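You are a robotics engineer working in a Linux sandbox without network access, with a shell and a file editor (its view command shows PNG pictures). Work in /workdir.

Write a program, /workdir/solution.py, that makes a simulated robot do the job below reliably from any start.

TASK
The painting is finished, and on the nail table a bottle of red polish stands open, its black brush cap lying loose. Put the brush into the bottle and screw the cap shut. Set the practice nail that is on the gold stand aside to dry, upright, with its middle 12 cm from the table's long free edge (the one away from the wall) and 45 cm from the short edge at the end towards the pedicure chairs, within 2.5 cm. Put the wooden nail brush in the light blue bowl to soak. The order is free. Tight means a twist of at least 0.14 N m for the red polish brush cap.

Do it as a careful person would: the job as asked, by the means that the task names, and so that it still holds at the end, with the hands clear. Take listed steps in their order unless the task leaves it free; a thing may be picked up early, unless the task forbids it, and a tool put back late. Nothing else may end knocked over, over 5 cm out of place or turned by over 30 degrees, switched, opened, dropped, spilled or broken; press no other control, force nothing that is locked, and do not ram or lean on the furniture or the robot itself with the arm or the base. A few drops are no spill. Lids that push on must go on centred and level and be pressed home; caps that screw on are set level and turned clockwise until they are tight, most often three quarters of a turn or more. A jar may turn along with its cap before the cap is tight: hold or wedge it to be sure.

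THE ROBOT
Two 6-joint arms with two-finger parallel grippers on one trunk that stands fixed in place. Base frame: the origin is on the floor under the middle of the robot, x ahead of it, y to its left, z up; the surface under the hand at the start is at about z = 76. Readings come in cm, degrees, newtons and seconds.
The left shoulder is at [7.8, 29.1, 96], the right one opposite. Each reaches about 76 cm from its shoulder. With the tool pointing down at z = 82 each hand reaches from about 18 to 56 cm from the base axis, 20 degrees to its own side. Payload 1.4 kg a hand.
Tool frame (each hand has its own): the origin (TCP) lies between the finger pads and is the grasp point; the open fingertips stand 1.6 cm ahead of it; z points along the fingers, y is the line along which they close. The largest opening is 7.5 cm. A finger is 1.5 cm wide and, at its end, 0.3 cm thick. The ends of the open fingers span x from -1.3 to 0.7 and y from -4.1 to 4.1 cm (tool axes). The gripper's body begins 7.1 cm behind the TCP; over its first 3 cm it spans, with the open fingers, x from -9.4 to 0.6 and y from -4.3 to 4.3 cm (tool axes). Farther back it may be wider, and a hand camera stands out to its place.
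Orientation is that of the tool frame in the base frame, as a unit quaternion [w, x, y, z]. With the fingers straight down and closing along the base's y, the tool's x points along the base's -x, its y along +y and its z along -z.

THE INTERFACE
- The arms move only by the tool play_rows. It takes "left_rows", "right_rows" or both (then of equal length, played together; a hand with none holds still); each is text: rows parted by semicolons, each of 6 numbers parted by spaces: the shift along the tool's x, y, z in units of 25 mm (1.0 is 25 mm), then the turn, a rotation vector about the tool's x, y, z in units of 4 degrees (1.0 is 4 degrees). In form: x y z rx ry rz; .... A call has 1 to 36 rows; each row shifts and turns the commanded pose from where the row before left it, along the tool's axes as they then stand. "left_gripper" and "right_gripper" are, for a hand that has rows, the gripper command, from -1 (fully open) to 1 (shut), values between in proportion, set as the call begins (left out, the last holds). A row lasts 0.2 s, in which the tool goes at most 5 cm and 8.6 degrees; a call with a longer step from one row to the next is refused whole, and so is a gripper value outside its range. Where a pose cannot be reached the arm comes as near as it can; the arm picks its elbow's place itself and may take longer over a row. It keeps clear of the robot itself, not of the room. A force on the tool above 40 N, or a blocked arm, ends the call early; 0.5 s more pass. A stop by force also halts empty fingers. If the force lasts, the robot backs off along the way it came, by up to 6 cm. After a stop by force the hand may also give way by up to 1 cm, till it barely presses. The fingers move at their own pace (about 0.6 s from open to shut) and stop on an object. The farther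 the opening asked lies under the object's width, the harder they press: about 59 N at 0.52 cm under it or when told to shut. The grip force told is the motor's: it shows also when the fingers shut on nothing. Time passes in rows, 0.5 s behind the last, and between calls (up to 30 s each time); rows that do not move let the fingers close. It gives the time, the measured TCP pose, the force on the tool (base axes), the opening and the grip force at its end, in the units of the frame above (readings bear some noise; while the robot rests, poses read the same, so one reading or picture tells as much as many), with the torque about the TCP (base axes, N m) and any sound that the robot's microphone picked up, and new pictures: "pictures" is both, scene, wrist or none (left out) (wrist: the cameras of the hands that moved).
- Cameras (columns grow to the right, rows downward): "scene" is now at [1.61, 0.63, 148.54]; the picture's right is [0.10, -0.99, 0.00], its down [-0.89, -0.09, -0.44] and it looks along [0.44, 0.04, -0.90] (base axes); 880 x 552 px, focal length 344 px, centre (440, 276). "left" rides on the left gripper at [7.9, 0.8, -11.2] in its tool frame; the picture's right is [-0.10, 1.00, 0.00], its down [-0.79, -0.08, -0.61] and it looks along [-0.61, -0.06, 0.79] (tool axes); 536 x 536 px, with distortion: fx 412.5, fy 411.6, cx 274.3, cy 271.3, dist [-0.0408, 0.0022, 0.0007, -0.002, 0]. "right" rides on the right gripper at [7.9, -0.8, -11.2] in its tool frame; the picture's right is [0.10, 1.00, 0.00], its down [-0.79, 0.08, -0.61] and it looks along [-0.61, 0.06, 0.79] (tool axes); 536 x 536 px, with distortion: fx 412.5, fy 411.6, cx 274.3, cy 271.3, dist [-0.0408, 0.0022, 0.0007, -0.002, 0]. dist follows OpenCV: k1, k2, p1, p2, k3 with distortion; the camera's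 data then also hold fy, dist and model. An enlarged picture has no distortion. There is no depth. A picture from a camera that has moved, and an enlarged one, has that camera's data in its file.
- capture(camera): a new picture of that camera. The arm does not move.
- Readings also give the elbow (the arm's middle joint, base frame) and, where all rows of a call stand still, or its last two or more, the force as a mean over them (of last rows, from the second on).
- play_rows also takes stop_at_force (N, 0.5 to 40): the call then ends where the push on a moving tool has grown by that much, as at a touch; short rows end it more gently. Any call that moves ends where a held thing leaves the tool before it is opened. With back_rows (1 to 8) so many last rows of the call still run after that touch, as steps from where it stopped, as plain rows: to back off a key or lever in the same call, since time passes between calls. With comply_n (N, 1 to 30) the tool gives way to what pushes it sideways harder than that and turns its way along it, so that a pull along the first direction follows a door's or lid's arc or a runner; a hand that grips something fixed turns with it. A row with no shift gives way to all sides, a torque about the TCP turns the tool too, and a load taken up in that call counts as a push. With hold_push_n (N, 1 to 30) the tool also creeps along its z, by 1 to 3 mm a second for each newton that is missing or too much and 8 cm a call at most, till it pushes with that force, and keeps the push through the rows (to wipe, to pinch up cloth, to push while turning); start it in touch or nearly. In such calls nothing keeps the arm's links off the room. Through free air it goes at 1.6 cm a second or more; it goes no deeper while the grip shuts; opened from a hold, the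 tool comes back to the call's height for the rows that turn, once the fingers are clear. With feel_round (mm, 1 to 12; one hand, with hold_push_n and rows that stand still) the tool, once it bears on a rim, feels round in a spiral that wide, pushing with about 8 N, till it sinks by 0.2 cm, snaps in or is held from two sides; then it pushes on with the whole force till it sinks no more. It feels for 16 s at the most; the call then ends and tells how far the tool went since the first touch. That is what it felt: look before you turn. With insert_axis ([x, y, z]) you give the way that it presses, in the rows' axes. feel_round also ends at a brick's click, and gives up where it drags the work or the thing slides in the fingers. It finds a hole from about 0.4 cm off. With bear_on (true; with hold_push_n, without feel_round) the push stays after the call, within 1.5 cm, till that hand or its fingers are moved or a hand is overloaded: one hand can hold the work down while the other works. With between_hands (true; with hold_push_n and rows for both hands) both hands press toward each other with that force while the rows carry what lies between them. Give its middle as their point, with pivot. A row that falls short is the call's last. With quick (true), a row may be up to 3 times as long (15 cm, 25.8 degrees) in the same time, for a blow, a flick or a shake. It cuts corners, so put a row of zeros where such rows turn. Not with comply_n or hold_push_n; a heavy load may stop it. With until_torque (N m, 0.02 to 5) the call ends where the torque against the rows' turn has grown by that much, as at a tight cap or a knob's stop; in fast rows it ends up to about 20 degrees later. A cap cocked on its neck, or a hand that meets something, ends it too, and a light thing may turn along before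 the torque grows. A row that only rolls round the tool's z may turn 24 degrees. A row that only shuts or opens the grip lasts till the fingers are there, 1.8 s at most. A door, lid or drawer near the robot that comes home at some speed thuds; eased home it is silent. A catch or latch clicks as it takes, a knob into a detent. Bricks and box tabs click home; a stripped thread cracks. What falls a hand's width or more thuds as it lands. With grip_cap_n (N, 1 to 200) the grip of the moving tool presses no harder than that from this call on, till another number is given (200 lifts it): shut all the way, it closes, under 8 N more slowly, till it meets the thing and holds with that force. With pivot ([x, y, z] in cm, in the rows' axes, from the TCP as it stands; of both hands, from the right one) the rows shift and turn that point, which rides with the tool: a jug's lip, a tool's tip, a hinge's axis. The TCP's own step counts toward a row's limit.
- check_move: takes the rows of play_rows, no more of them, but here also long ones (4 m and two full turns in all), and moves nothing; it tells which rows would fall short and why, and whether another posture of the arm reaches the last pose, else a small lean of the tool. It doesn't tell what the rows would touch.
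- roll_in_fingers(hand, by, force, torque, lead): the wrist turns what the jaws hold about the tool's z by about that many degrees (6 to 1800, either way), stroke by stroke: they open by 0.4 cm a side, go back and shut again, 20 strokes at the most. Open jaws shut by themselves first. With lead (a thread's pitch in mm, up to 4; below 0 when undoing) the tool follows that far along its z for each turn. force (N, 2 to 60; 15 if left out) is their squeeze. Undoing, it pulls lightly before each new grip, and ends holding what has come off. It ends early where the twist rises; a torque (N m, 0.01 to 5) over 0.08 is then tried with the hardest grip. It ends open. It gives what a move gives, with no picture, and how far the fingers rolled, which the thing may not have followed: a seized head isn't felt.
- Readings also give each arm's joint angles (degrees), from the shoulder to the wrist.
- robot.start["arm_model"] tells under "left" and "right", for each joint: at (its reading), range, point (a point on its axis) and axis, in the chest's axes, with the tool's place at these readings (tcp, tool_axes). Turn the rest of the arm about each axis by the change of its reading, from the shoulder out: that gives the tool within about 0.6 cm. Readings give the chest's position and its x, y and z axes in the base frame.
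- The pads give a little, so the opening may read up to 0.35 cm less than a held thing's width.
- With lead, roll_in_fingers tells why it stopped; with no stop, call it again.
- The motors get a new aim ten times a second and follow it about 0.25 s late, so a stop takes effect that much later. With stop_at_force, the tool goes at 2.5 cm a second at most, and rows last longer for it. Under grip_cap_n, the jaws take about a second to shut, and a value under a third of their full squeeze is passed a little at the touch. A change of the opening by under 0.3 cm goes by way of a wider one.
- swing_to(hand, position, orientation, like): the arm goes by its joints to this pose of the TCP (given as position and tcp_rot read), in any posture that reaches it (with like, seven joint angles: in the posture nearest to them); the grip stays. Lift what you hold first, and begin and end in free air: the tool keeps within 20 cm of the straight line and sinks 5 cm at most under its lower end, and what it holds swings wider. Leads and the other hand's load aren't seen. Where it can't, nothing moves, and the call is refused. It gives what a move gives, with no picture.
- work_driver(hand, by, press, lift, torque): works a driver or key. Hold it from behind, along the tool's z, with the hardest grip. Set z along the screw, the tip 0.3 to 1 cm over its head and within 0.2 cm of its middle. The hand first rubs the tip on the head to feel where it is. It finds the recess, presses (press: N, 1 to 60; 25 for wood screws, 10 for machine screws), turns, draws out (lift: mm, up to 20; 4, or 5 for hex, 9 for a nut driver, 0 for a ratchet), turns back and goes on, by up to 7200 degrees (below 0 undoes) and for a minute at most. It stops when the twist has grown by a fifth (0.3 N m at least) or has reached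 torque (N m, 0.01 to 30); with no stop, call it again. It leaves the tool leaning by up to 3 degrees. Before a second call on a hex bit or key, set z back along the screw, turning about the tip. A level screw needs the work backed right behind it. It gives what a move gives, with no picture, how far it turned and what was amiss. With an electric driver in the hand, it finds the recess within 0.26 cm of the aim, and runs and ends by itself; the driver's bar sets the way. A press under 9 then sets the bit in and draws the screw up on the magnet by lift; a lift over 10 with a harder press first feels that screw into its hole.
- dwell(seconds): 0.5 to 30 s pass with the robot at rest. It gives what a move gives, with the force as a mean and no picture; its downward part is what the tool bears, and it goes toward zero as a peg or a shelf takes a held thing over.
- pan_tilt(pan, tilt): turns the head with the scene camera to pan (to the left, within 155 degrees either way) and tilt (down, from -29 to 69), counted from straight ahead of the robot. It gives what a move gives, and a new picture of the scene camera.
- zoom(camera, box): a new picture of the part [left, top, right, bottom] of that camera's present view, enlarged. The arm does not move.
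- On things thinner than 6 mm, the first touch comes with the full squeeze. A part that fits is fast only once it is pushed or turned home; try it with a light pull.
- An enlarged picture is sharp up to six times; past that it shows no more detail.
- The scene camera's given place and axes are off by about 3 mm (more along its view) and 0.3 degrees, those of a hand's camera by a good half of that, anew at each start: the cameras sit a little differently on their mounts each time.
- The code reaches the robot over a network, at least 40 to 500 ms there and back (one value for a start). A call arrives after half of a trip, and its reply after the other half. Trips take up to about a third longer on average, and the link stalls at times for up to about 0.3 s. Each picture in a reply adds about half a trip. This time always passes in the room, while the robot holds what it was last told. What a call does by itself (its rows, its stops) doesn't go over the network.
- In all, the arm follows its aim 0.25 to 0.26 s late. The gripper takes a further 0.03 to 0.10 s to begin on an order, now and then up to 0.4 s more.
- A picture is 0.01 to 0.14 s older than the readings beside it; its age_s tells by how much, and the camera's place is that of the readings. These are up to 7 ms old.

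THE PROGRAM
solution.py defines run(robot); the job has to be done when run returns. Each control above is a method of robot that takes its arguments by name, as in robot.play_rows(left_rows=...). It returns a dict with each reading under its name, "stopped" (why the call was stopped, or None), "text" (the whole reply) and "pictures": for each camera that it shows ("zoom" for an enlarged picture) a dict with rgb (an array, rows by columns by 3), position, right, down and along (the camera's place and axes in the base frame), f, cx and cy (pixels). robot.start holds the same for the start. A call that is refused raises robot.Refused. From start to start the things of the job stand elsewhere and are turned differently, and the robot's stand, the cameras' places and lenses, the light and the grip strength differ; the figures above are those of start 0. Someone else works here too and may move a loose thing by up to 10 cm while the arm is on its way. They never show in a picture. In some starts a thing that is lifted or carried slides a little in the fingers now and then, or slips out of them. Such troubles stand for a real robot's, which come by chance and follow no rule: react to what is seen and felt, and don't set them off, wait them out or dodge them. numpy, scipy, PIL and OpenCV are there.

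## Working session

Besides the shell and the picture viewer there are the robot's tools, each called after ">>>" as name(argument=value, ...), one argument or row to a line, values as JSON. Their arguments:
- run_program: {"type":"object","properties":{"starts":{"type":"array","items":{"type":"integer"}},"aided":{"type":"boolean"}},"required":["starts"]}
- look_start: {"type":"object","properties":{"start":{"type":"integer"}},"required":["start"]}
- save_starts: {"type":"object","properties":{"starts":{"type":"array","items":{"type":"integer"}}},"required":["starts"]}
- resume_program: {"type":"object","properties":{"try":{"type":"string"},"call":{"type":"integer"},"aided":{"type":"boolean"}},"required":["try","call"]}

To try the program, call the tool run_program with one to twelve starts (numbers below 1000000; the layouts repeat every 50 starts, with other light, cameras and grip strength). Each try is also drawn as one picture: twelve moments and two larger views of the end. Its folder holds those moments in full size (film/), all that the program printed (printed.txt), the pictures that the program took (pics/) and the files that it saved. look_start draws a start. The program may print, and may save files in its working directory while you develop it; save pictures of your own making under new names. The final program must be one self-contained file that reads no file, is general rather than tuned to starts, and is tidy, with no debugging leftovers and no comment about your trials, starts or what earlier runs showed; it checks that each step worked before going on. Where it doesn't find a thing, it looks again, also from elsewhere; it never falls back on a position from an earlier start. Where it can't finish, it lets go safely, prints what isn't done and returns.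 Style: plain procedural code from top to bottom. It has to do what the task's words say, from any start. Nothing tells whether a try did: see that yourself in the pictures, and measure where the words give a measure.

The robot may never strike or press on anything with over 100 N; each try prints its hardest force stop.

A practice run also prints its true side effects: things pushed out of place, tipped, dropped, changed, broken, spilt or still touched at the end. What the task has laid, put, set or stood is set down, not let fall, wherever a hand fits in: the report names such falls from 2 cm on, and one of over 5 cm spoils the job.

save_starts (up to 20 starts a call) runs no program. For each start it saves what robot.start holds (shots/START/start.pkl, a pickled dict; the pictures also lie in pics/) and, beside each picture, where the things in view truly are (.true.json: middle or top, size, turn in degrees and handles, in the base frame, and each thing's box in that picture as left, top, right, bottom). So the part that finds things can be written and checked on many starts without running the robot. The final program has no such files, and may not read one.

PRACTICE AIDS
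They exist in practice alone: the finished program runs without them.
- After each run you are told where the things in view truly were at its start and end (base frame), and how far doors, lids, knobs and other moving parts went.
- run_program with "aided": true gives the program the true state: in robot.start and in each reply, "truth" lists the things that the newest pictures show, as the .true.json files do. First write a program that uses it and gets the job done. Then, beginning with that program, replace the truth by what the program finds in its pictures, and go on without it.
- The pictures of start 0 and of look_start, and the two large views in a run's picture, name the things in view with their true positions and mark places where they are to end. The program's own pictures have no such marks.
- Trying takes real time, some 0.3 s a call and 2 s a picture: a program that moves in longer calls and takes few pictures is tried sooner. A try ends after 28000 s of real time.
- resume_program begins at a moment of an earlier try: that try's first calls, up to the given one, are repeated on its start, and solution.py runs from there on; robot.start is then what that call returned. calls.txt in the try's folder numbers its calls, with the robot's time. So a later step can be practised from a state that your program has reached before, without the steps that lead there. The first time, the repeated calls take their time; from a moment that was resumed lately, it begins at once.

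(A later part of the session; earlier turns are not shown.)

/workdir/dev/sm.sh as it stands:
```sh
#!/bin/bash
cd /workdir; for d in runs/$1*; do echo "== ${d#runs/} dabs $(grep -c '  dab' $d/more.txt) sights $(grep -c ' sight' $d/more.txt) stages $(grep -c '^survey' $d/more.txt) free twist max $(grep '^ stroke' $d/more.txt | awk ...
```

>>> run_program(
  starts=[29,38,13,17,18,22],
  aided=true,
)

```text
start 29: the program ran to its end; ended at 864 s after 570 calls; force stops 0; side effects: nail brush was dropped, not set down; nail brush was let fall 11 cm into its place; picture: runs/037_start29/film.png
truly, at the start (base frame, cm): red polish middle [49.5, 12.0, 78.4], turned 73.0 degrees; practice nail on the gold stand middle [57.0, -15.4, 77.3], turned 97.0 degrees; nail table top [60.5, -7.5, 76.0], turned 0.0 degrees; nail brush middle [48.5, 25.3, 77.7], turned -29.0 degrees; soak bowl middle [35.3, -19.6, 78.8], turned 119.0 degrees; red polish brush cap middle [40.3, -10.1, 77.1], turned 0.0 degrees; pink polish brush cap middle [55.0, 0.0, 80.2], turned -90.0 degrees; pink polish middle [55.0, 0.0, 78.4], turned -90.0 degrees; coral polish brush cap middle [61.0, -7.0, 80.2], turned -70.0 degrees; practice nail on the grey stand middle [54.7, -23.5, 77.3], turned 0.0 degrees; coral polish middle [61.0, -7.0, 78.4], turned -70.0 degrees
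truly, at the end (base frame, cm): red polish middle [49.8, 12.2, 78.4], turned 55.0 degrees; practice nail on the gold stand middle [35.3, 20.0, 77.3], turned 103.0 degrees; nail table top [60.5, -7.5, 76.0], turned 0.0 degrees; nail brush middle [35.2, -20.2, 79.3], turned -90.0 degrees; soak bowl middle [35.3, -19.6, 78.8], turned 119.0 degrees
truly, parts that move: nail lamp key slides from 0 (shut) to 2 (open) mm: -0 at the start, -0 to -0 on the way, -0 at the end
Setback in screwing the red polish shut: injected cap.
Setback in looking round: dropped cap.
Setback in screwing the red polish shut: injected capped bottle.
Setback in looking round: dropped capped bottle.
Setback in putting the nail brush in the bowl: dropped brush.
Setback in setting the practice nail aside: injected stand.
Setback in looking round: dropped stand.
Setback in screwing the red polish shut: injected twist.
All three jobs are done.

start 38: the program ran to its end; ended at 926 s after 590 calls; force stops 0; side effects: none; picture: runs/037_start38/film.png
truly, at the start (base frame, cm): red polish middle [52.8, 7.0, 78.4], turned -28.0 degrees; practice nail on the gold stand middle [55.3, -7.4, 77.3], turned -97.0 degrees; nail table top [65.5, -7.5, 76.0], turned 0.0 degrees; nail brush middle [53.1, 15.3, 77.7], turned -143.0 degrees; soak bowl middle [41.3, -31.4, 78.8], turned -12.0 degrees; red polish brush cap middle [45.3, -10.1, 77.1], turned 0.0 degrees; pink polish brush cap middle [60.0, 0.0, 80.2], turned -90.0 degrees; pink polish middle [60.0, 0.0, 78.4], turned -90.0 degrees; practice nail on the grey stand middle [59.7, -23.5, 77.3], turned 0.0 degrees; coral polish brush cap middle [66.0, -7.0, 80.2], turned -70.0 degrees
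truly, at the end (base frame, cm): red polish middle [53.1, 6.9, 78.4], turned -36.0 degrees; practice nail on the gold stand middle [40.0, 20.1, 77.3], turned -80.0 degrees; nail table top [65.5, -7.5, 76.0], turned 0.0 degrees; nail brush middle [41.1, -31.5, 79.3], turned 0.0 degrees; soak bowl middle [41.3, -31.4, 78.8], turned -11.0 degrees
truly, parts that move: nail lamp key slides from 0 (shut) to 2 (open) mm: -0 at the start, -0 to -0 on the way, -0 at the end
Setback in screwing the red polish shut: injected cap.
Setback in looking round: dropped cap.
Setback in screwing the red polish shut: injected capped bottle.
Setback in looking round: dropped capped bottle.
Setback in putting the nail brush in the bowl: the brush is no longer where it was.
Setback in putting the nail brush in the bowl: dropped brush.
Setback in setting the practice nail aside: injected stand.
Setback in looking round: dropped stand.
Setback in screwing the red polish shut: injected twist.
All three jobs are done.

start 13: the program ran to its end; ended at 1059 s after 616 calls; force stops 0; side effects: nail brush was dropped, not set down; nail brush was let fall 12 cm into its place; picture: runs/037_start13/film.png
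truly, at the start (base frame, cm): red polish middle [38.9, 2.1, 78.4], turned -89.0 degrees; practice nail on the gold stand middle [53.8, 4.6, 77.3], turned -178.0 degrees; nail table top [65.5, -2.5, 76.0], turned 0.0 degrees; nail brush middle [65.8, 22.8, 77.7], turned 140.0 degrees; soak bowl middle [42.7, -20.9, 78.8], turned -55.0 degrees; red polish brush cap middle [45.3, -5.1, 77.1], turned 0.0 degrees; pink polish brush cap middle [60.0, 5.0, 80.2], turned -90.0 degrees; pink polish middle [60.0, 5.0, 78.4], turned -90.0 degrees; practice nail on the grey stand middle [59.7, -18.5, 77.3], turned 0.0 degrees; coral polish brush cap middle [66.0, -2.0, 80.2], turned -70.0 degrees
truly, at the end (base frame, cm): red polish middle [39.8, 2.9, 78.4], turned -88.0 degrees; practice nail on the gold stand middle [40.3, 25.4, 77.3], turned -172.0 degrees; nail table top [65.5, -2.5, 76.0], turned 0.0 degrees; nail brush middle [43.4, -21.4, 79.1], turned 131.0 degrees; soak bowl middle [42.7, -20.9, 78.8], turned -55.0 degrees
truly, parts that move: nail lamp key slides from 0 (shut) to 2 (open) mm: -0 at the start, -0 to -0 on the way, -0 at the end
Setback in screwing the red polish shut: injected cap.
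Setback in looking round: dropped cap.
Setback in screwing the red polish shut: injected twist.
Setback in putting the nail brush in the bowl: the left arm stopped short (stopped in row 15 (left hand): the held thing left the tool).
Setback in putting the nail brush in the bowl: dropped brush.
Setback in setting the practice nail aside: injected stand.
Setback in looking round: dropped stand.
Setback in putting the nail brush in the bowl: the brush is not found.
Setback in putting the nail brush in the bowl: the brush is not found.
All three jobs are done.

start 17: the program ran to its end; ended at 680 s after 471 calls; force stops 0; side effects: none; picture: runs/037_start17/film.png
truly, at the start (base frame, cm): red polish middle [43.8, -1.2, 78.4], turned -79.0 degrees; practice nail on the gold stand middle [59.4, -7.8, 77.3], turned -46.0 degrees; nail table top [70.5, -7.5, 76.0], turned 0.0 degrees; nail brush middle [57.1, 18.8, 77.7], turned 26.0 degrees; soak bowl middle [38.2, -25.8, 78.8], turned -92.0 degrees; red polish brush cap middle [50.3, -10.1, 77.1], turned 0.0 degrees; pink polish brush cap middle [65.0, 0.0, 80.2], turned -90.0 degrees; pink polish middle [65.0, 0.0, 78.4], turned -90.0 degrees; practice nail on the grey stand middle [64.7, -23.5, 77.3], turned 0.0 degrees
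truly, at the end (base frame, cm): red polish middle [44.3, -0.9, 78.4], turned -83.0 degrees; practice nail on the gold stand middle [44.9, 20.5, 77.3], turned -64.0 degrees; nail table top [70.5, -7.5, 76.0], turned 0.0 degrees; nail brush middle [38.3, -25.9, 79.4], turned -42.0 degrees; soak bowl middle [38.2, -25.8, 78.8], turned -92.0 degrees
truly, parts that move: nail lamp key slides from 0 (shut) to 2 (open) mm: -0 at the start, -0 to -0 on the way, -0 at the end
Setback in screwing the red polish shut: injected cap.
Setback in looking round: dropped cap.
Setback in screwing the red polish shut: injected twist.
Setback in putting the nail brush in the bowl: the brush is no longer where it was.
Setback in putting the nail brush in the bowl: dropped brush.
Setback in setting the practice nail aside: injected stand.
Setback in looking round: dropped stand.
All three jobs are done.

start 18: the program ran to its end; ended at 676 s after 457 calls; force stops 0; side effects: nail brush was dropped, not set down; nail brush was let fall 11 cm into its place; picture: runs/037_start18/film.png
truly, at the start (base frame, cm): red polish middle [38.8, 14.0, 78.4], turned -101.0 degrees; practice nail on the gold stand middle [54.0, -5.4, 77.3], turned 58.0 degrees; nail table top [65.5, -7.5, 76.0], turned 0.0 degrees; nail brush middle [61.8, 25.5, 77.7], turned -121.0 degrees; soak bowl middle [44.1, -18.7, 78.8], turned -148.0 degrees; red polish brush cap middle [45.4, -6.1, 77.1], turned -1.0 degrees; pink polish brush cap middle [60.0, 0.0, 80.2], turned -90.0 degrees; pink polish middle [60.0, 0.0, 78.4], turned -90.0 degrees; coral polish brush cap middle [66.0, -7.0, 80.2], turned -70.0 degrees; practice nail on the grey stand middle [59.7, -23.5,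 77.3], turned 0.0 degrees
truly, at the end (base frame, cm): red polish middle [39.1, 13.5, 78.4], turned -100.0 degrees; practice nail on the gold stand middle [40.3, 20.5, 77.3], turned 158.0 degrees; nail table top [65.5, -7.5, 76.0], turned 0.0 degrees; nail brush middle [44.9, -19.0, 79.2], turned 108.0 degrees; soak bowl middle [44.1, -18.7, 78.8], turned -148.0 degrees
truly, parts that move: nail lamp key slides from 0 (shut) to 2 (open) mm: -0 at the start, -0 to -0 on the way, -0 at the end; massage lotion pump slides from 0 (shut) to 13 (open) mm: -0 at the start, -0 to -0 on the way, -0 at the end
Setback in screwing the red polish shut: injected cap.
Setback in looking round: dropped cap.
Setback in screwing the red polish shut: injected twist.
Setback in putting the nail brush in the bowl: dropped brush.
Setback in setting the practice nail aside: injected stand.
Setback in looking round: dropped stand.
Setback in setting the practice nail aside: the stand is no longer where it was.
All three jobs are done.

start 22: the program ran to its end; ended at 1052 s after 522 calls; force stops 0; side effects: nail gold was dropped, not set down; nail brush was dropped, not set down; practice nail on the gold stand was let fall 6 cm into its place; nail brush was let fall 11 cm into its place; picture: runs/037_start22/film.png
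truly, at the start (base frame, cm): red polish middle [41.1, 11.1, 78.4], turned 80.0 degrees; practice nail on the gold stand middle [57.3, -1.7, 77.3], turned 166.0 degrees; nail table top [65.5, -2.5, 76.0], turned 0.0 degrees; nail brush middle [63.9, 26.8, 77.7], turned -158.0 degrees; soak bowl middle [44.6, -18.2, 78.8], turned -124.0 degrees; red polish brush cap middle [45.3, -5.1, 77.1], turned 0.0 degrees; pink polish brush cap middle [60.0, 5.0, 80.2], turned -90.0 degrees; pink polish middle [60.0, 5.0, 78.4], turned -90.0 degrees; practice nail on the grey stand middle [59.7, -18.5, 77.3], turned 0.0 degrees; coral polish brush cap middle [66.0, -2.0, 80.2], turned -70.0 degrees
truly, at the end (base frame, cm): red polish middle [41.0, 11.2, 78.4], turned 82.0 degrees; practice nail on the gold stand middle [39.5, 25.2, 77.3], turned -174.0 degrees; nail table top [65.5, -2.5, 76.0], turned 0.0 degrees; nail brush middle [45.5, -18.1, 79.2], turned 114.0 degrees; soak bowl middle [44.6, -18.2, 78.8], turned -124.0 degrees
truly, parts that move: nail lamp key slides from 0 (shut) to 2 (open) mm: -0 at the start, -0 to -0 on the way, -0 at the end; massage lotion pump slides from 0 (shut) to 13 (open) mm: -0 at the start, -0 to -0 on the way, -0 at the end; sanitiser spray trigger turns from 0 (shut) to 20 (open) degrees: -0 at the start, -0 to -0 on the way, -0 at the end
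Setback in screwing the red polish shut: injected cap.
Setback in looking round: dropped cap.
Setback in screwing the red polish shut: injected twist.
Setback in putting the nail brush in the bowl: the brush is no longer where it was.
Setback in putting the nail brush in the bowl: dropped brush.
Setback in setting the practice nail aside: the left arm stopped short (stopped in row 26 (left hand): the held thing left the tool).
Setback in setting the practice nail aside: injected stand.
Setback in looking round: dropped stand.
All three jobs are done.
```

```bash
cd /workdir; dev/sm.sh 037 | grep -v SETBACK
```

```text
== 037_start13 dabs 5 sights 5 stages 12 free twist max 0.09
 firm 370.00 [0. 0.05 0.08 0.07 0.09 0.1 0.14 0.12 0.17 0.2 0.21 0.23 0.24 0.28 0.27 0.4 0.63] 87.00 87.00
== 037_start17 dabs 2 sights 5 stages 11 free twist max 0.1
 firm 370.00 [0. 0.12 0.13 0.16 0.15 0.2 0.23 0.21 0.24 0.23 0.3 0.49 0.62] 160.00 159.00
== 037_start18 dabs 8 sights 5 stages 10 free twist max 0.07
 firm 387.50 [0.01 0.4 0.5 0.57] -4.00 -4.00
== 037_start22 dabs 5 sights 5 stages 11 free twist max 0.08
 firm 370.00 [0.01 0.04 0.07 0.07 0.08 0.12 0.14 0.16 0.19 0.18 0.2 0.22 0.29 0.27 0.26 0.55 0.67] -80.00 -80.00
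== 037_start29 dabs 23 sights 7 stages 11 free twist max 0.09
 firm 367.50 [0. 0.07 0.08 0.11 0.13 0.14 0.17 0.2 0.21 0.23 0.24 0.24 0.28 0.24 0.48 0.57] -38.00 -37.00
== 037_start38 dabs 15 sights 6 stages 14 free twist max 0.11
 firm 370.00 [0.07 0.14 0.16 0.18 0.2 0.22 0.23 0.24 0.28 0.28 0.56 0.59 0.68] 158.00 158.00
```

```bash
cd /workdir; ls -la . src dev; cat dev/mk.sh; wc -l src/*.py
```

```text
.:
total 120
drwxr-xr-x  9 agent agent  4096 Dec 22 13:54 .
drwxr-xr-x 22 root  root   4096 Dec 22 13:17 ..
drwxr-xr-x  2 agent agent  4096 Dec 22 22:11 __pycache__
drwxr-xr-x  4 agent agent  4096 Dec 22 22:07 dev
drwxr-xr-x  2 agent agent  4096 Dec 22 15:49 pics
drwxr-xr-x 74 agent agent  4096 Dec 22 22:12 runs
drwxr-xr-x 42 agent agent  4096 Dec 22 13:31 shots
-rw-r--r--  1 agent agent 85912 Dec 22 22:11 solution.py
drwxr-xr-x  2 agent agent  4096 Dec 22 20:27 src
drwxr-xr-x  3 agent agent  4096 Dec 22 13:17 start0

dev:
total 608
drwxr-xr-x 4 agent agent   4096 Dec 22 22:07 .
drwxr-xr-x 9 agent agent   4096 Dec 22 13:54 ..
-rw-r--r-- 1 agent agent 409687 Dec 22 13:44 calres.pkl
-rw-r--r-- 1 agent agent   2068 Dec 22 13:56 e1.py
-rw-r--r-- 1 agent agent   1385 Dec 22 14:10 e2.py
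-rw-r--r-- 1 agent agent   1862 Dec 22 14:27 e3.py
-rw-r--r-- 1 agent agent   1762 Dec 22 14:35 e4.py
-rw-r--r-- 1 agent agent    919 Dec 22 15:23 e5.py
-rw-r--r-- 1 agent agent   1064 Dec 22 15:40 e6.py
-rw-r--r-- 1 agent agent    883 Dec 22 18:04 e7.py
-rw-r--r-- 1 agent agent   1184 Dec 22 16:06 e8.py
-rw-r--r-- 1 agent agent   1479 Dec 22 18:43 e9.py
-rw-r--r-- 1 agent agent    468 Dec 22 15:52 ed.py
-rw-r--r-- 1 agent agent   2766 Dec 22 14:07 exp_common.py
-rw-r--r-- 1 agent agent   1111 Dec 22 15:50 fake.py
-rwxr-xr-x 1 agent agent    299 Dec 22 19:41 lg.sh
-rw-r--r-- 1 agent agent   2570 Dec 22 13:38 lib0.py
-rw-r--r-- 1 agent agent   4858 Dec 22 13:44 lib1.py
-rw-r--r-- 1 agent agent    265 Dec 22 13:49 load.py
-rwxr-xr-x 1 agent agent    207 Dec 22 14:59 mk.sh
-rw-r--r-- 1 agent agent    742 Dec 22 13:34 mont.py
-rw-r--r-- 1 agent agent    616 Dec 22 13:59 raw.py
-rwxr-xr-x 1 agent agent    373 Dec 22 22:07 sm.sh
drwxr-xr-x 2 agent agent   4096 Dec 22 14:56 src_old
drwxr-xr-x 2 agent agent   4096 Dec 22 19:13 src_press
-rw-r--r-- 1 agent agent   4080 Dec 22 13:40 survey_prog.py
-rw-r--r-- 1 agent agent    412 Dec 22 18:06 t1.py
-rw-r--r-- 1 agent agent    706 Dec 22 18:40 t_block.py
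-rw-r--r-- 1 agent agent    738 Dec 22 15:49 t_cap.py
-rw-r--r-- 1 agent agent    227 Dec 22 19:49 t_find.py
-rw-r--r-- 1 agent agent   1051 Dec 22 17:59 t_hov.py
-rw-r--r-- 1 agent agent    555 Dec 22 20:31 t_map.py
-rw-r--r-- 1 agent agent    392 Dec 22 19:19 t_reach.py
-rw-r--r-- 1 agent agent   1199 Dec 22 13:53 t_see.py
-rw-r--r-- 1 agent agent   1038 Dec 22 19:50 t_see2.py
-rw-r--r-- 1 agent agent   1569 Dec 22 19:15 t_sight.py
-rw-r--r-- 1 agent agent   1423 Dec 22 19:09 t_take.py
-rw-r--r-- 1 agent agent    339 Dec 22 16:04 t_tw.py
-rw-r--r-- 1 agent agent   1372 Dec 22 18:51 t_two.py
-rw-r--r-- 1 agent agent    857 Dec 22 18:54 t_two2.py
-rw-r--r-- 1 agent agent    601 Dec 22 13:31 tab.py
-rw-r--r-- 1 agent agent  36448 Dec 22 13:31 tab.txt
-rw-r--r-- 1 agent agent    638 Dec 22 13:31 tab2.py

src:
total 104
drwxr-xr-x 2 agent agent  4096 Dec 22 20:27 .
drwxr-xr-x 9 agent agent  4096 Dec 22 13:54 ..
-rw-r--r-- 1 agent agent 10498 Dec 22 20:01 a_head.py
-rw-r--r-- 1 agent agent 10806 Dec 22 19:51 b_hand.py
-rw-r--r-- 1 agent agent 14479 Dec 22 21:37 c_see.py
-rw-r--r-- 1 agent agent  5598 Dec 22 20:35 d_map.py
-rw-r--r-- 1 agent agent  2513 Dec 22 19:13 dbg.py
-rw-r--r-- 1 agent agent 11626 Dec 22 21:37 e_plan.py
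-rw-r--r-- 1 agent agent  7743 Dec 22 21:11 f_survey.py
-rw-r--r-- 1 agent agent 19329 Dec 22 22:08 g_work.py
-rw-r--r-- 1 agent agent  2360 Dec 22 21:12 z_run.py
#!/bin/bash
# mk.sh [experiment.py] : all sources + debug helpers (+ an experiment's run)
cd /workdir; cat src/a_head.py src/dbg.py $(ls src/[b-z]_*.py) "$@" > solution.py; python3 -m py_compile solution.py
  232 src/a_head.py
  224 src/b_hand.py
  270 src/c_see.py
  108 src/d_map.py
   37 src/dbg.py
  195 src/e_plan.py
  171 src/f_survey.py
  433 src/g_work.py
   52 src/z_run.py
 1722 total
```

```bash
cd /workdir; cat src/a_head.py src/dbg.py src/b_hand.py
```

```text
"""Close the red polish, set the gold nail stand aside and put the nail brush to soak."""
import itertools

import cv2
import numpy as np
from scipy import ndimage
from scipy.optimize import least_squares
from scipy.spatial.transform import Rotation

# Lengths are in cm and angles in degrees, in the base frame unless said otherwise.
TABLE_Z, TOP_THICKNESS = 76.0, 2.5
UP = np.array([0.0, 0.0, 1.0])
SIDE = {"left": 1, "right": -1}
OTHER = {"left": "right", "right": "left"}

JOINT_LOW = np.array([-148.0, -88, 2, -88, 2, -118])
JOINT_HIGH = np.array([173.0, 118, 175, 88, 178, 118])
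JOINT_STICK = np.array([0.13, 0.55, 0.45, 0.28, 0.28, 0.25])  # how far friction holds a joint back
JOINT_SPRING = np.radians([80.0, 80, 80, 10, 10, 10])  # N m for each degree that a joint is off its aim
UPPER_ARM, FOREARM, FOREARM_BEND, WRIST, HAND, CRANK = 26.4, 25.22, 13.76, 7.4, 16.64, 4.41


# ---------------------------------------------------------------- geometry

def unit(v):
    return v / np.linalg.norm(v, axis=-1, keepdims=True)


def turn(vector):
    """Rotation matrix of a rotation vector."""
    return Rotation.from_rotvec(np.radians(vector)).as_matrix()


def turn_between(first, second):
    """Rotation vector, in the first pose's axes, that leads to the second pose."""
    return np.degrees(Rotation.from_matrix(first[:3, :3].T @ second[:3, :3]).as_rotvec())


def heading(angle):
    a = np.radians(angle)
    return np.stack([np.cos(a), np.sin(a), np.zeros_like(a)], -1)


def bearing(v):
    return np.degrees(np.arctan2(v[..., 1], v[..., 0]))


def wrap(angle):
    return (angle + 180) % 360 - 180


def pose_at(position, axes):
    """Poses are 4 by 4 matrices; most of what follows takes whole stacks of them."""
    pose = np.zeros(np.broadcast_shapes(np.shape(position)[:-1], np.shape(axes)[:-2]) + (4, 4))
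    pose[..., :3, :3], pose[..., :3, 3], pose[..., 3, 3] = axes, position, 1
    return pose


def origin(pose):
    return pose[..., :3, 3]


def shifted(pose, shift):
    return pose_at(origin(pose) + shift, pose[..., :3, :3])


def raised(pose, height):
    return shifted(pose, np.multiply.outer(height, UP))


def spun(pose, angles):
    """The pose turned about the vertical through its origin."""
    return pose_at(origin(pose), turn(np.multiply.outer(angles, UP)) @ pose[..., :3, :3])


def nudged(pose, error):
    """The pose shifted by an error's first three numbers and turned by its last three."""
    return pose_at(origin(pose) + error[..., :3], turn(error[..., 3:]) @ pose[..., :3, :3])


def placed(points, pose):
    return points @ np.swapaxes(pose[..., :3, :3], -1, -2) + origin(pose)[..., None, :]


def distance(first, second):
    """Distance along the table."""
    return np.linalg.norm(first[..., :2] - second[..., :2], axis=-1)


# ---------------------------------------------------------------- the arms' build

def tool_axes(yaw, lean, roll=0.0):
    """Fingers down with the camera behind, then leant to point towards yaw and rolled sideways."""
    yaw, lean, roll = np.broadcast_arrays(yaw, lean, roll)
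    angles = np.stack([yaw, roll, 180 - lean], -1).astype(float)
    return Rotation.from_euler("ZXY", angles, degrees=True).as_matrix()


def shoulder(hand):
    return np.array([6.0, 30.0 * SIDE[hand], 96.0])


def forward(hand, joints):
    """The tool's pose, and a point and the axis of each joint, as the motors read them."""
    side, q = SIDE[hand], np.radians(joints).T[..., None]
    out, across = heading(-side * joints[..., 0]), heading(90 - side * joints[..., 0])
    pitches = [q[1], q[1] + q[2] - np.radians(FOREARM_BEND), q[1:4].sum(0), q[1:4].sum(0) + np.pi / 2]
    upper, fore, link, back = [np.sin(a) * out + np.cos(a) * UP for a in pitches]
    links = np.stack([0 * out, 2 * out, UPPER_ARM * upper, FOREARM * fore, WRIST * link, 0 * out], -2)
    points = shoulder(hand) + np.cumsum(links, -2)
    z = np.sin(q[4]) * link - side * np.cos(q[4]) * across
    x = np.cos(q[5]) * back - side * np.sin(q[5]) * np.cross(z, back)
    hinges = np.stack([0 * out - side * UP, across, across, across, -side * back, -side * z], -2)
    return pose_at(points[..., 5, :] + HAND * z + CRANK * x, np.stack([x, np.cross(z, x), z], -1)), points, hinges


def inverse(hand, pose):
    """Joint angles for a pose of the tool, and how many degrees the tightest joint has to spare."""
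    side, x, z = SIDE[hand], pose[..., :3, 0], pose[..., :3, 2]
    wrist = origin(pose) - HAND * z - CRANK * x - shoulder(hand)
    azimuth = bearing(wrist)
    out = heading(azimuth)
    pitch = np.arctan2((z * out).sum(-1), z[..., 2]) % (2 * np.pi)
    sway = np.arcsin(np.clip((z * heading(azimuth + 90)).sum(-1), -1, 1))
    ahead = np.hypot(wrist[..., 0], wrist[..., 1]) - 2 - WRIST * np.sin(pitch)
    above = wrist[..., 2] - WRIST * np.cos(pitch)
    a, b = UPPER_ARM, FOREARM
    slack = a + b - np.hypot(ahead, above)
    span = a + b - np.maximum(slack, 0.2)
    lift = np.arctan2(ahead, above) - np.arccos(np.clip((a * a + span ** 2 - b * b) / (2 * a * span), -1, 1))
    elbow = np.arccos(np.clip((span ** 2 - a * a - b * b) / (2 * a * b), -1, 1)) + np.radians(FOREARM_BEND)
    back = np.cos(pitch)[..., None] * out - np.sin(pitch)[..., None] * UP
    spin = np.arctan2((np.cross(back, x) * z).sum(-1), (back * x).sum(-1))
    joints = np.degrees(np.stack([-side * np.radians(azimuth), lift, elbow, pitch - lift - elbow,
                                  np.pi / 2 + side * sway, -side * spin], -1))
    return joints, np.minimum(np.minimum(joints - JOINT_LOW, JOINT_HIGH - joints).min(-1), 5 * slack - 3)


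# ---------------------------------------------------------------- pictures

def camera_axes(picture):
    return np.stack([picture["right"], picture["down"], picture["along"]], 1)


def project(picture, points):
    local = (np.asarray(points, float) - picture["position"]) @ camera_axes(picture)
    depth = np.maximum(local[..., 2], 1e-3)
    x, y = np.clip(local[..., 0] / depth, -9, 9), np.clip(local[..., 1] / depth, -9, 9)
    if "dist" in picture:
        k1, k2, p1, p2 = picture["dist"][:4]
        r = np.minimum(x * x + y * y, 2)
        gain = 1 + k1 * r + k2 * r * r
        x, y = (x * gain + 2 * p1 * x * y + p2 * (r + 2 * x * x),
                y * gain + 2 * p2 * x * y + p1 * (r + 2 * y * y))
    return np.stack([picture["cx"] + picture["f"] * x, picture["cy"] + picture.get("fy", picture["f"]) * y], -1)


def sight_lines(picture, pixels):
    lens = np.array([[picture["f"], 0, picture["cx"]], [0, picture.get("fy", picture["f"]), picture["cy"]], [0, 0, 1]])
    flat = cv2.undistortPoints(np.asarray(pixels, float).reshape(-1, 1, 2), lens,
                               np.asarray(picture.get("dist", np.zeros(5)), float)).reshape(-1, 2)
    return unit(np.c_[flat, np.ones(len(flat))] @ camera_axes(picture).T)


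def on_table(picture, pixels, height=0.0):
    """Where the pixels' sight lines meet the level at this height over the table."""
    lines = sight_lines(picture, pixels)
    reach = (picture["position"][2] - TABLE_Z - height) / np.maximum(-lines[:, 2], 0.05)
    return picture["position"] + lines * reach[:, None]


def in_frame(picture, pixels, border=1):
    rows, columns = picture["rgb"].shape[:2]
    return ((pixels > border) & (pixels < np.array([columns, rows]) - 1 - border)).all(-1)


def grid_points(corner, shape, scale):
    rows, columns = np.indices(shape) / scale
    return np.stack([corner[0] + rows, corner[1] + columns, np.full(shape, TABLE_Z)], -1)


def top_view(picture, corner, shape, scale):
    """The picture laid onto the table's level (rows along x, columns along y), and where it covers it."""
    pixels = project(picture, grid_points(corner, shape, scale)).astype(np.float32)
    seen = in_frame(picture, pixels)
    return cv2.remap(picture["rgb"], pixels, None, cv2.INTER_LINEAR) * seen[..., None], seen


def find_spots(picture, farthest):
    """Spots of polish on the table: x, y, size and two colour ratios of each."""
    rows, columns = picture["rgb"].shape[:2]
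    lines = sight_lines(picture, [[u, v] for u in np.linspace(0, columns, 5) for v in np.linspace(0, rows, 5)])
    reach = np.minimum((picture["position"][2] - TABLE_Z) / np.maximum(-lines[:, 2], 0.3), farthest)
    cover = (picture["position"] + lines * reach[:, None])[:, :2]
    corner, scale, half = cover.min(0), 10, 11
    view, _ = top_view(picture, corner, tuple((np.ptp(cover, axis=0) * scale).astype(int) + 1), scale)
    ground = cv2.medianBlur(view, 27).astype(np.float32) + 2
    ratio = (cv2.GaussianBlur(view.astype(np.float32), (0, 0), 0.8) + 2) / ground
    count, labels, stats, middles = cv2.connectedComponentsWithStats((ratio[..., 1] < 0.88).astype(np.uint8))
    offsets = np.mgrid[-half:half + 1, -half:half + 1] / scale
    radii = np.hypot(*offsets)
    spots = []
    for label in range(1, count):
        radius = np.sqrt(stats[label, 4] / np.pi) / scale
        column, row = np.round(middles[label]).astype(int)
        window = np.s_[max(row - half, 0):row + half + 1, max(column - half, 0):column + half + 1]
        own = labels[window] == label
        if not 0.13 < radius < 0.7 or own.shape != radii.shape or own.sum() < 5 or ground[row, column, 1] < 50:
            continue
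        dark = 1 - ratio[window][..., 1]
        rim = ratio[window][(radii > radius + 0.2) & (radii < radius + 0.45)]
        weight = np.maximum(dark - 0.3 * dark[own].max(), 1e-6) * own
        weight /= weight.sum()
        colour = 1 - (ratio[window] * weight[..., None]).sum((0, 1))
        narrow, wide = np.linalg.eigvalsh(np.cov(offsets[:, own], aweights=weight[own]))
        if dark[own].max() > 0.18 and wide < 3 * narrow and colour[1] - colour[0] > 0.06 \
                and np.percentile(abs(rim - 1), 95) < 0.12:
            place = corner + np.array([row, column]) / scale + (offsets * weight).sum((1, 2))
            size = np.sqrt(max(dark[radii < radius + 0.2].sum(), 1)) / scale
            spots.append([*place, size, colour[0] / colour[1], colour[2] / colour[1]])
    return np.array(spots).reshape(-1, 5)


def enlarge(world, camera, picture, point, times):
    """An enlarged picture round a point; the picture tells how that camera stands now."""
    size = np.array(picture["rgb"].shape[1::-1], float)
    half = size / times / 2
    middle = np.clip(project(picture, point), half, size - half)
    box = [int(round(v)) for v in np.r_[middle - half, middle + half]]
    return world["robot"].zoom(camera=camera, box=box)["pictures"]["zoom"]


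import pickle, time
LEVEL = 1
def _f(a):
    if isinstance(a, np.ndarray): return np.array2string(a, precision=2, suppress_small=True, max_line_width=300, separator=' ').replace('  ', ' ').replace('  ', ' ').replace('[ ', '[').replace(' ]', ']')
    if isinstance(a, (float, np.floating)): return '%.2f' % a
    return str(a)
def note(*a, level=1):
    with open('log.txt' if level <= LEVEL else 'more.txt', 'a') as f: f.write(' '.join(_f(x) for x in a) + '\n')
    if level <= LEVEL: note(*a, level=9)
def _slim(o):
    if isinstance(o, dict): return {k: _slim(v) for k, v in o.items() if k != 'robot' and not (isinstance(v, np.ndarray) and v.dtype == np.float32 and v.ndim == 2)}
    if isinstance(o, tuple): return tuple(_slim(v) for v in o)
    if isinstance(o, np.ndarray) and o.dtype == np.float32: return o.astype(np.float16)
    return o
def keep(name, obj):
    pickle.dump(_slim(obj), open(name + '.pkl', 'wb'))
def trace(world, hand, touching, path):
    with open('trace.txt', 'a') as f: f.write(' '.join('%.3f' % v for v in [SIDE[hand], touching, bool(world[hand].get('load')), abs(path[-1] - path[0]).max(), *read_joints(world, hand), *world[hand]['aim'], *world[hand]['drag']]) + '\n')
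def save_world(world):
    keep('world%03d' % world['reply']['time_s'], world)
NM={'bottle':'red polish','cap':'red polish brush cap','stand':'practice nail on the gold stand','brush':'nail brush','bowl':'soak bowl'}
def truth_of(world, hand, *names):
    if 'truth' not in world['robot'].start: return None
    t = {x['name']: x for x in world['robot'].capture(camera=hand).get('truth', [])}
    return [(*t[NM[n]]['centre'], t[NM[n]]['yaw'], t[NM[n]]['tilt']) if NM[n] in t else None for n in names]
def state(world, h, tag, start):
    r = world['reply']; p = true_pose(world, h); o = truth_of(world, h, 'bottle', 'cap')
    rel = wrap(o[1][3] - o[0][3]) if o and None not in o else None
    tilt = np.degrees((p[:3, :3] @ start[:3, :3].T)[:2, 2])
    note(' ', tag, origin(p) - origin(start), tilt.round(1), np.array(r[h + '_contact_force']), r[h + '_ft_torque'][2], 'w', r[h + '_grip_width'], o and o[0], o and o[1] and o[1][2], 'rel', rel, level=2); world['rel'] = (rel, o and o[0], o and o[1] and o[1][2])


def miss_of(world, hand, pose):
    o = truth_of(world, hand, 'cap', 'bottle')
    if not o or None in o: return o
    d = np.array(o[0][:3]) - o[1][:3]
    return 'true depth %.2f side %.2f z %.1f tilts %s %s' % (d @ heading(bearing(pose[:3, 2])), d[:2] @ pose[:2, 1], o[0][2], o[0][4], o[1][4])
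# ---------------------------------------------------------------- where the hands truly are

def read_joints(world, hand):
    return np.delete(np.array(world["reply"][hand + "_joint angles"], float), 2)


def read_pose(world, hand):
    w, x, y, z = world["reply"][hand + "_tcp_rot"]
    return pose_at(world["reply"][hand + "_position"], Rotation.from_quat([x, y, z, w]).as_matrix())


def opening(world, hand):
    return world["reply"][hand + "_grip_width"]


def error_basis(hand, joints):
    """Shift and turn of the tool for a typical amount of each fault that an arm may have.

    The first six faults stand for whatever holds only near the present posture."""
    pose, points, hinges = forward(hand, joints)
    tcp, z = origin(pose)[..., None, :], pose[..., :3, 2]
    point, hinge = np.moveaxis(points, -2, 0), np.moveaxis(hinges, -2, 0)
    base = np.broadcast_to(np.eye(3), pose[..., :3, :3].shape)

    def about(axes, pivots):
        return np.concatenate([np.radians(np.cross(axes, tcp - pivots)), axes], -1)

    def mount(axes, pivot, shift, twist):
        return np.concatenate([shift * np.concatenate([axes, 0 * axes], -1), twist * about(axes, pivot[..., None, :])], -2)

    weights = [(1, 15, (point[1] + point[2]) / 2), (2, 10, (point[2] + point[3]) / 2), (2, 5, point[3]),
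               (3, 4.5, point[4]), (4, 7, point[4] + 7 * z)]
    torque = sum(newtons / 100 * (np.arange(6) <= link) * (np.cross(UP, at[..., None, :] - points) * hinges).sum(-1)
                 for link, newtons, at in weights)
    by_joint = about(hinges, points)
    return np.swapaxes(np.concatenate([
        mount(base, origin(pose), 0.1, 0.15),
        by_joint * 0.7,
        (by_joint * (torque * [0, 0.1, 0.1, 0.5, 0.5, 0])[..., None])[..., 1:5, :],
        (by_joint * 0.15 * np.tanh(torque / 0.05)[..., None])[..., 3:5, :],
        mount(np.stack([hinge[4], np.cross(z, hinge[4]), z], -2), point[4] + HAND * z, 0.4, 3.0),
        mount(np.stack([hinge[4], hinge[3], np.cross(hinge[4], hinge[3])], -2), point[4], 0.8, 2.0),
        mount(np.swapaxes(pose[..., :3, :3], -1, -2), origin(pose), 0.2, 0.3),
        mount(base, np.array([45, 0, TABLE_Z]), 0.5, 0.3)], -2), -1, -2)


def pose_error(world, hand, joints):
    return error_basis(hand, joints) @ world[hand]["faults"]


def true_pose(world, hand):
    return nudged(read_pose(world, hand), pose_error(world, hand, read_joints(world, hand)))


def joints_for(world, hand, pose):
    """The joint readings at which the tool truly has this pose, and what the joints have to spare."""
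    joints, spare = inverse(hand, pose)
    for _ in range(2):
        joints, spare = inverse(hand, nudged(pose, -pose_error(world, hand, joints)))
    return joints, spare


def displaced(picture, read, error):
    """A hand camera's picture, taken at this read pose, with its place corrected by the tool's error."""
    camera = nudged(read, error) @ np.linalg.inv(read) @ pose_at(picture["position"], camera_axes(picture))
    return {**picture, **dict(zip(("right", "down", "along", "position"), camera[:3].T))}


def match_spots(spots, slopes, spread, known):
    """The likeliest pairing of spots in a picture with the known ones, and its log-likelihood."""
    unlike = (np.log(spots[:, None, 2] / known[None, :, 2]) / 0.2) ** 2 \
        + (((spots[:, None, 3:] - known[None, :, 3:]) / 0.15) ** 2).sum(-1)

    def rate(shift, doubt):
        blur = slopes @ doubt @ slopes.transpose(0, 2, 1) + np.eye(2) * 0.12 ** 2
        gap = known[None, :, :2] - (spots[:, :2] + slopes @ shift)[:, None]
        far = np.einsum("nmi,nij,nmj->nm", gap, np.linalg.inv(blur), gap)
        return 4.4 - 0.5 * (far + unlike + np.log(np.linalg.det(blur))[:, None]), blur, gap

    first = rate(np.zeros(6), spread)[0]
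    best = (0.0, [], np.zeros(6))
    for seed in np.argsort(-first.ravel())[:20]:
        shift, doubt, pairs, total = np.zeros(6), spread, [], 0.0
        while True:
            gain, blur, gap = rate(shift, doubt)
            for i, j in pairs:
                gain[i], gain[:, j] = -1, -1
            i, j = np.unravel_index(gain.argmax() if pairs else seed, gain.shape)
            if gain[i, j] < (0 if pairs else -12):
                break
            blend = doubt @ slopes[i].T @ np.linalg.inv(blur[i])
            shift, doubt = shift + blend @ gap[i, j], doubt - blend @ slopes[i] @ doubt
            pairs, total = pairs + [(i, j)], total + gain[i, j]
        if total > best[0]:
            best = (total, pairs, shift)
    return best


def hand_look(world, hand):
    """Take a picture with a hand's camera and learn the arm's faults from the spots in it."""
    arm = world[hand]
    picture = world["robot"].capture(camera=hand)["pictures"][hand]
    read = read_pose(world, hand)
    basis = error_basis(hand, read_joints(world, hand))
    error, spread = basis @ arm["faults"], basis @ arm["doubt"] @ basis.T
    guess = displaced(picture, read, error)
    spots = find_spots(guess, 55)
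    if len(spots) < 2 or len(world["spots"]) < 2:
        return {**guess, "spots": 0}
    pixels = project(guess, np.c_[spots[:, :2], np.full(len(spots), TABLE_Z)])

    def places(shift):
        return on_table(displaced(picture, read, error + shift), pixels)[:, :2]

    slopes = np.stack([(places(0.1 * step) - spots[:, :2]) / 0.1 for step in np.eye(6)], -1)
    likelihood, pairs, shift = match_spots(spots, slopes, 2 * spread, world["spots"])
    if likelihood < 8:
        return {**guess, "spots": 0}
    seen, known = np.array(pairs).T
    stiffness = np.linalg.inv(spread)
    root = np.linalg.cholesky(stiffness).T
    fit = least_squares(lambda s: np.r_[(places(s)[seen] - world["spots"][known, :2]).ravel() / 0.04, root @ s],
                        shift, loss="soft_l1", f_scale=2)
    blend = arm["doubt"] @ basis.T @ stiffness
    left = np.linalg.inv(fit.jac[:-6].T @ fit.jac[:-6] + stiffness)
    arm["faults"] = arm["faults"] + blend @ fit.x
    arm["doubt"] = arm["doubt"] - blend @ (spread - left) @ blend.T
    note("look", hand, len(spots), len(pairs), likelihood, fit.x, error + fit.x)  # DEBUG
    return {**displaced(picture, read, error + fit.x), "spots": len(pairs)}


# ---------------------------------------------------------------- moving

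def take_reply(world, hand, reply):
    """Keep a reply's readings; what was learnt for the last posture fades as the arm leaves it."""
    arm, before = world[hand], read_joints(world, hand)
    world["reply"] = reply
    keep = np.ones(len(arm["faults"]))
    keep[:6] = 0.95 * np.exp(-abs(read_joints(world, hand) - before).max() / 40)
    arm["faults"] = keep * arm["faults"]
    arm["doubt"] = arm["doubt"] * np.outer(keep, keep) + np.diag(1 - keep ** 2)


def play(world, hand, aims, **options):
    """Send the motors through these joint angles."""
    arm = world[hand]
    aims = np.vstack([arm["aim"], aims])
    poses = forward(hand, aims)[0]
    rows = []
    for start, end in zip(poses, poses[1:]):
        shift, twist = origin(end) - origin(start), turn_between(start, end)
        parts = int(max(np.linalg.norm(shift) / 4.8, np.linalg.norm(twist) / 8.3)) + 1
        for part in range(parts):
            row = np.r_[shift @ start[:3, :3] @ turn(twist * part / parts) / 2.5, twist / 4] / parts
            rows.append(" ".join("%.5f" % value for value in row))
    for first in range(0, len(rows), 36):
        reply = world["robot"].play_rows(**{hand + "_rows": ";".join(rows[first:first + 36])}, **options)
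        take_reply(world, hand, reply)
        if reply["stopped"] or "out of reach" in reply["text"]:
            note("STOP", hand, reply["stopped"], [l for l in reply["text"].split("\n") if "reach" in l], read_joints(world, hand))  # DEBUG
            arm.update(aim=read_joints(world, hand), drag=np.zeros(6), stopped=True)
            raise RuntimeError("the %s arm stopped short (%s)" % (hand, (reply["stopped"] or "out of reach").split(";")[0]))
    arm["aim"] = aims[-1]


def restate_aim(world, hand):
    """A stop leaves the motors' aim unsure; in free air, give it anew as a whole pose."""
    pose = forward(hand, world[hand]["aim"])[0]
    world[hand]["stopped"] = False
    rotation = np.roll(Rotation.from_matrix(pose[:3, :3]).as_quat(), 1)
    take_reply(world, hand, world["robot"].swing_to(hand=hand, position=origin(pose).tolist(), orientation=rotation.tolist()))


def drive(world, hand, path, touching=False):
    """Lead the joints along a path of readings, aiming ahead by what friction and weight hold them back.

    Both are learnt from where the joints come to rest, unless the tool may be touching something."""
    arm, joints = world[hand], read_joints(world, hand)
    aims = []
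    for goal in np.clip(path, JOINT_LOW + 1, JOINT_HIGH - 1):
        arm["drag"] = np.clip(arm["drag"] + (goal - joints) / 0.1, -1, 1)
        aims.append(np.clip(goal + arm["sag"] + arm["stick"] * arm["drag"], JOINT_LOW + 0.3, JOINT_HIGH - 0.3))
        joints = goal
    play(world, hand, aims)
    short = joints - read_joints(world, hand)
    note("   drive", hand, arm["drag"], short, arm["sag"], arm["stick"], level=3)  # DEBUG
    trace(world, hand, touching, path)  # DEBUG
    if not touching:
        short = np.clip(short, -0.7, 0.7)
        arm["sag"] = np.clip(arm["sag"] + 0.6 * short, -3, 3)
        arm["stick"] = np.clip(arm["stick"] + 0.3 * short * arm["drag"], 0.2 * JOINT_STICK, 2 * JOINT_STICK)


def line(start, end, step):
    """Poses along the straight way between two poses, step cm or twice as many degrees apart."""
    shift, twist = origin(end) - origin(start), turn_between(start, end)
    count = int(max(np.linalg.norm(shift), np.linalg.norm(twist) / 2) / step) + 1
    shares = np.arange(1, count + 1)[:, None] / count
    return pose_at(origin(start) + shares * shift, start[:3, :3] @ turn(shares * twist))


def move(world, hand, pose, step=1.5, touching=False):
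    """Go straight to a pose; gives by how much the tool ends off it."""
    drive(world, hand, joints_for(world, hand, line(true_pose(world, hand), pose, step))[0], touching)
    note("  move", hand, origin(pose), origin(true_pose(world, hand)) - origin(pose), level=2)  # DEBUG
    return origin(true_pose(world, hand)) - origin(pose)


def settle(world, hand, pose, within=0.15):
    """Go to a pose in free air, and correct the tool until it truly stands there."""
    for _ in range(4):
        miss = np.linalg.norm(move(world, hand, pose))
        if miss < within:
            return
    if miss > 1:
        raise RuntimeError("the %s hand does not get to its place" % hand)


def set_fingers(world, hand, width, force=200):
    command = float(np.clip(1 - 2 * width / 7.5, -1, 1))
    play(world, hand, [world[hand]["aim"]] * 4, grip_cap_n=force, **{hand + "_gripper": command})
    return opening(world, hand)
```

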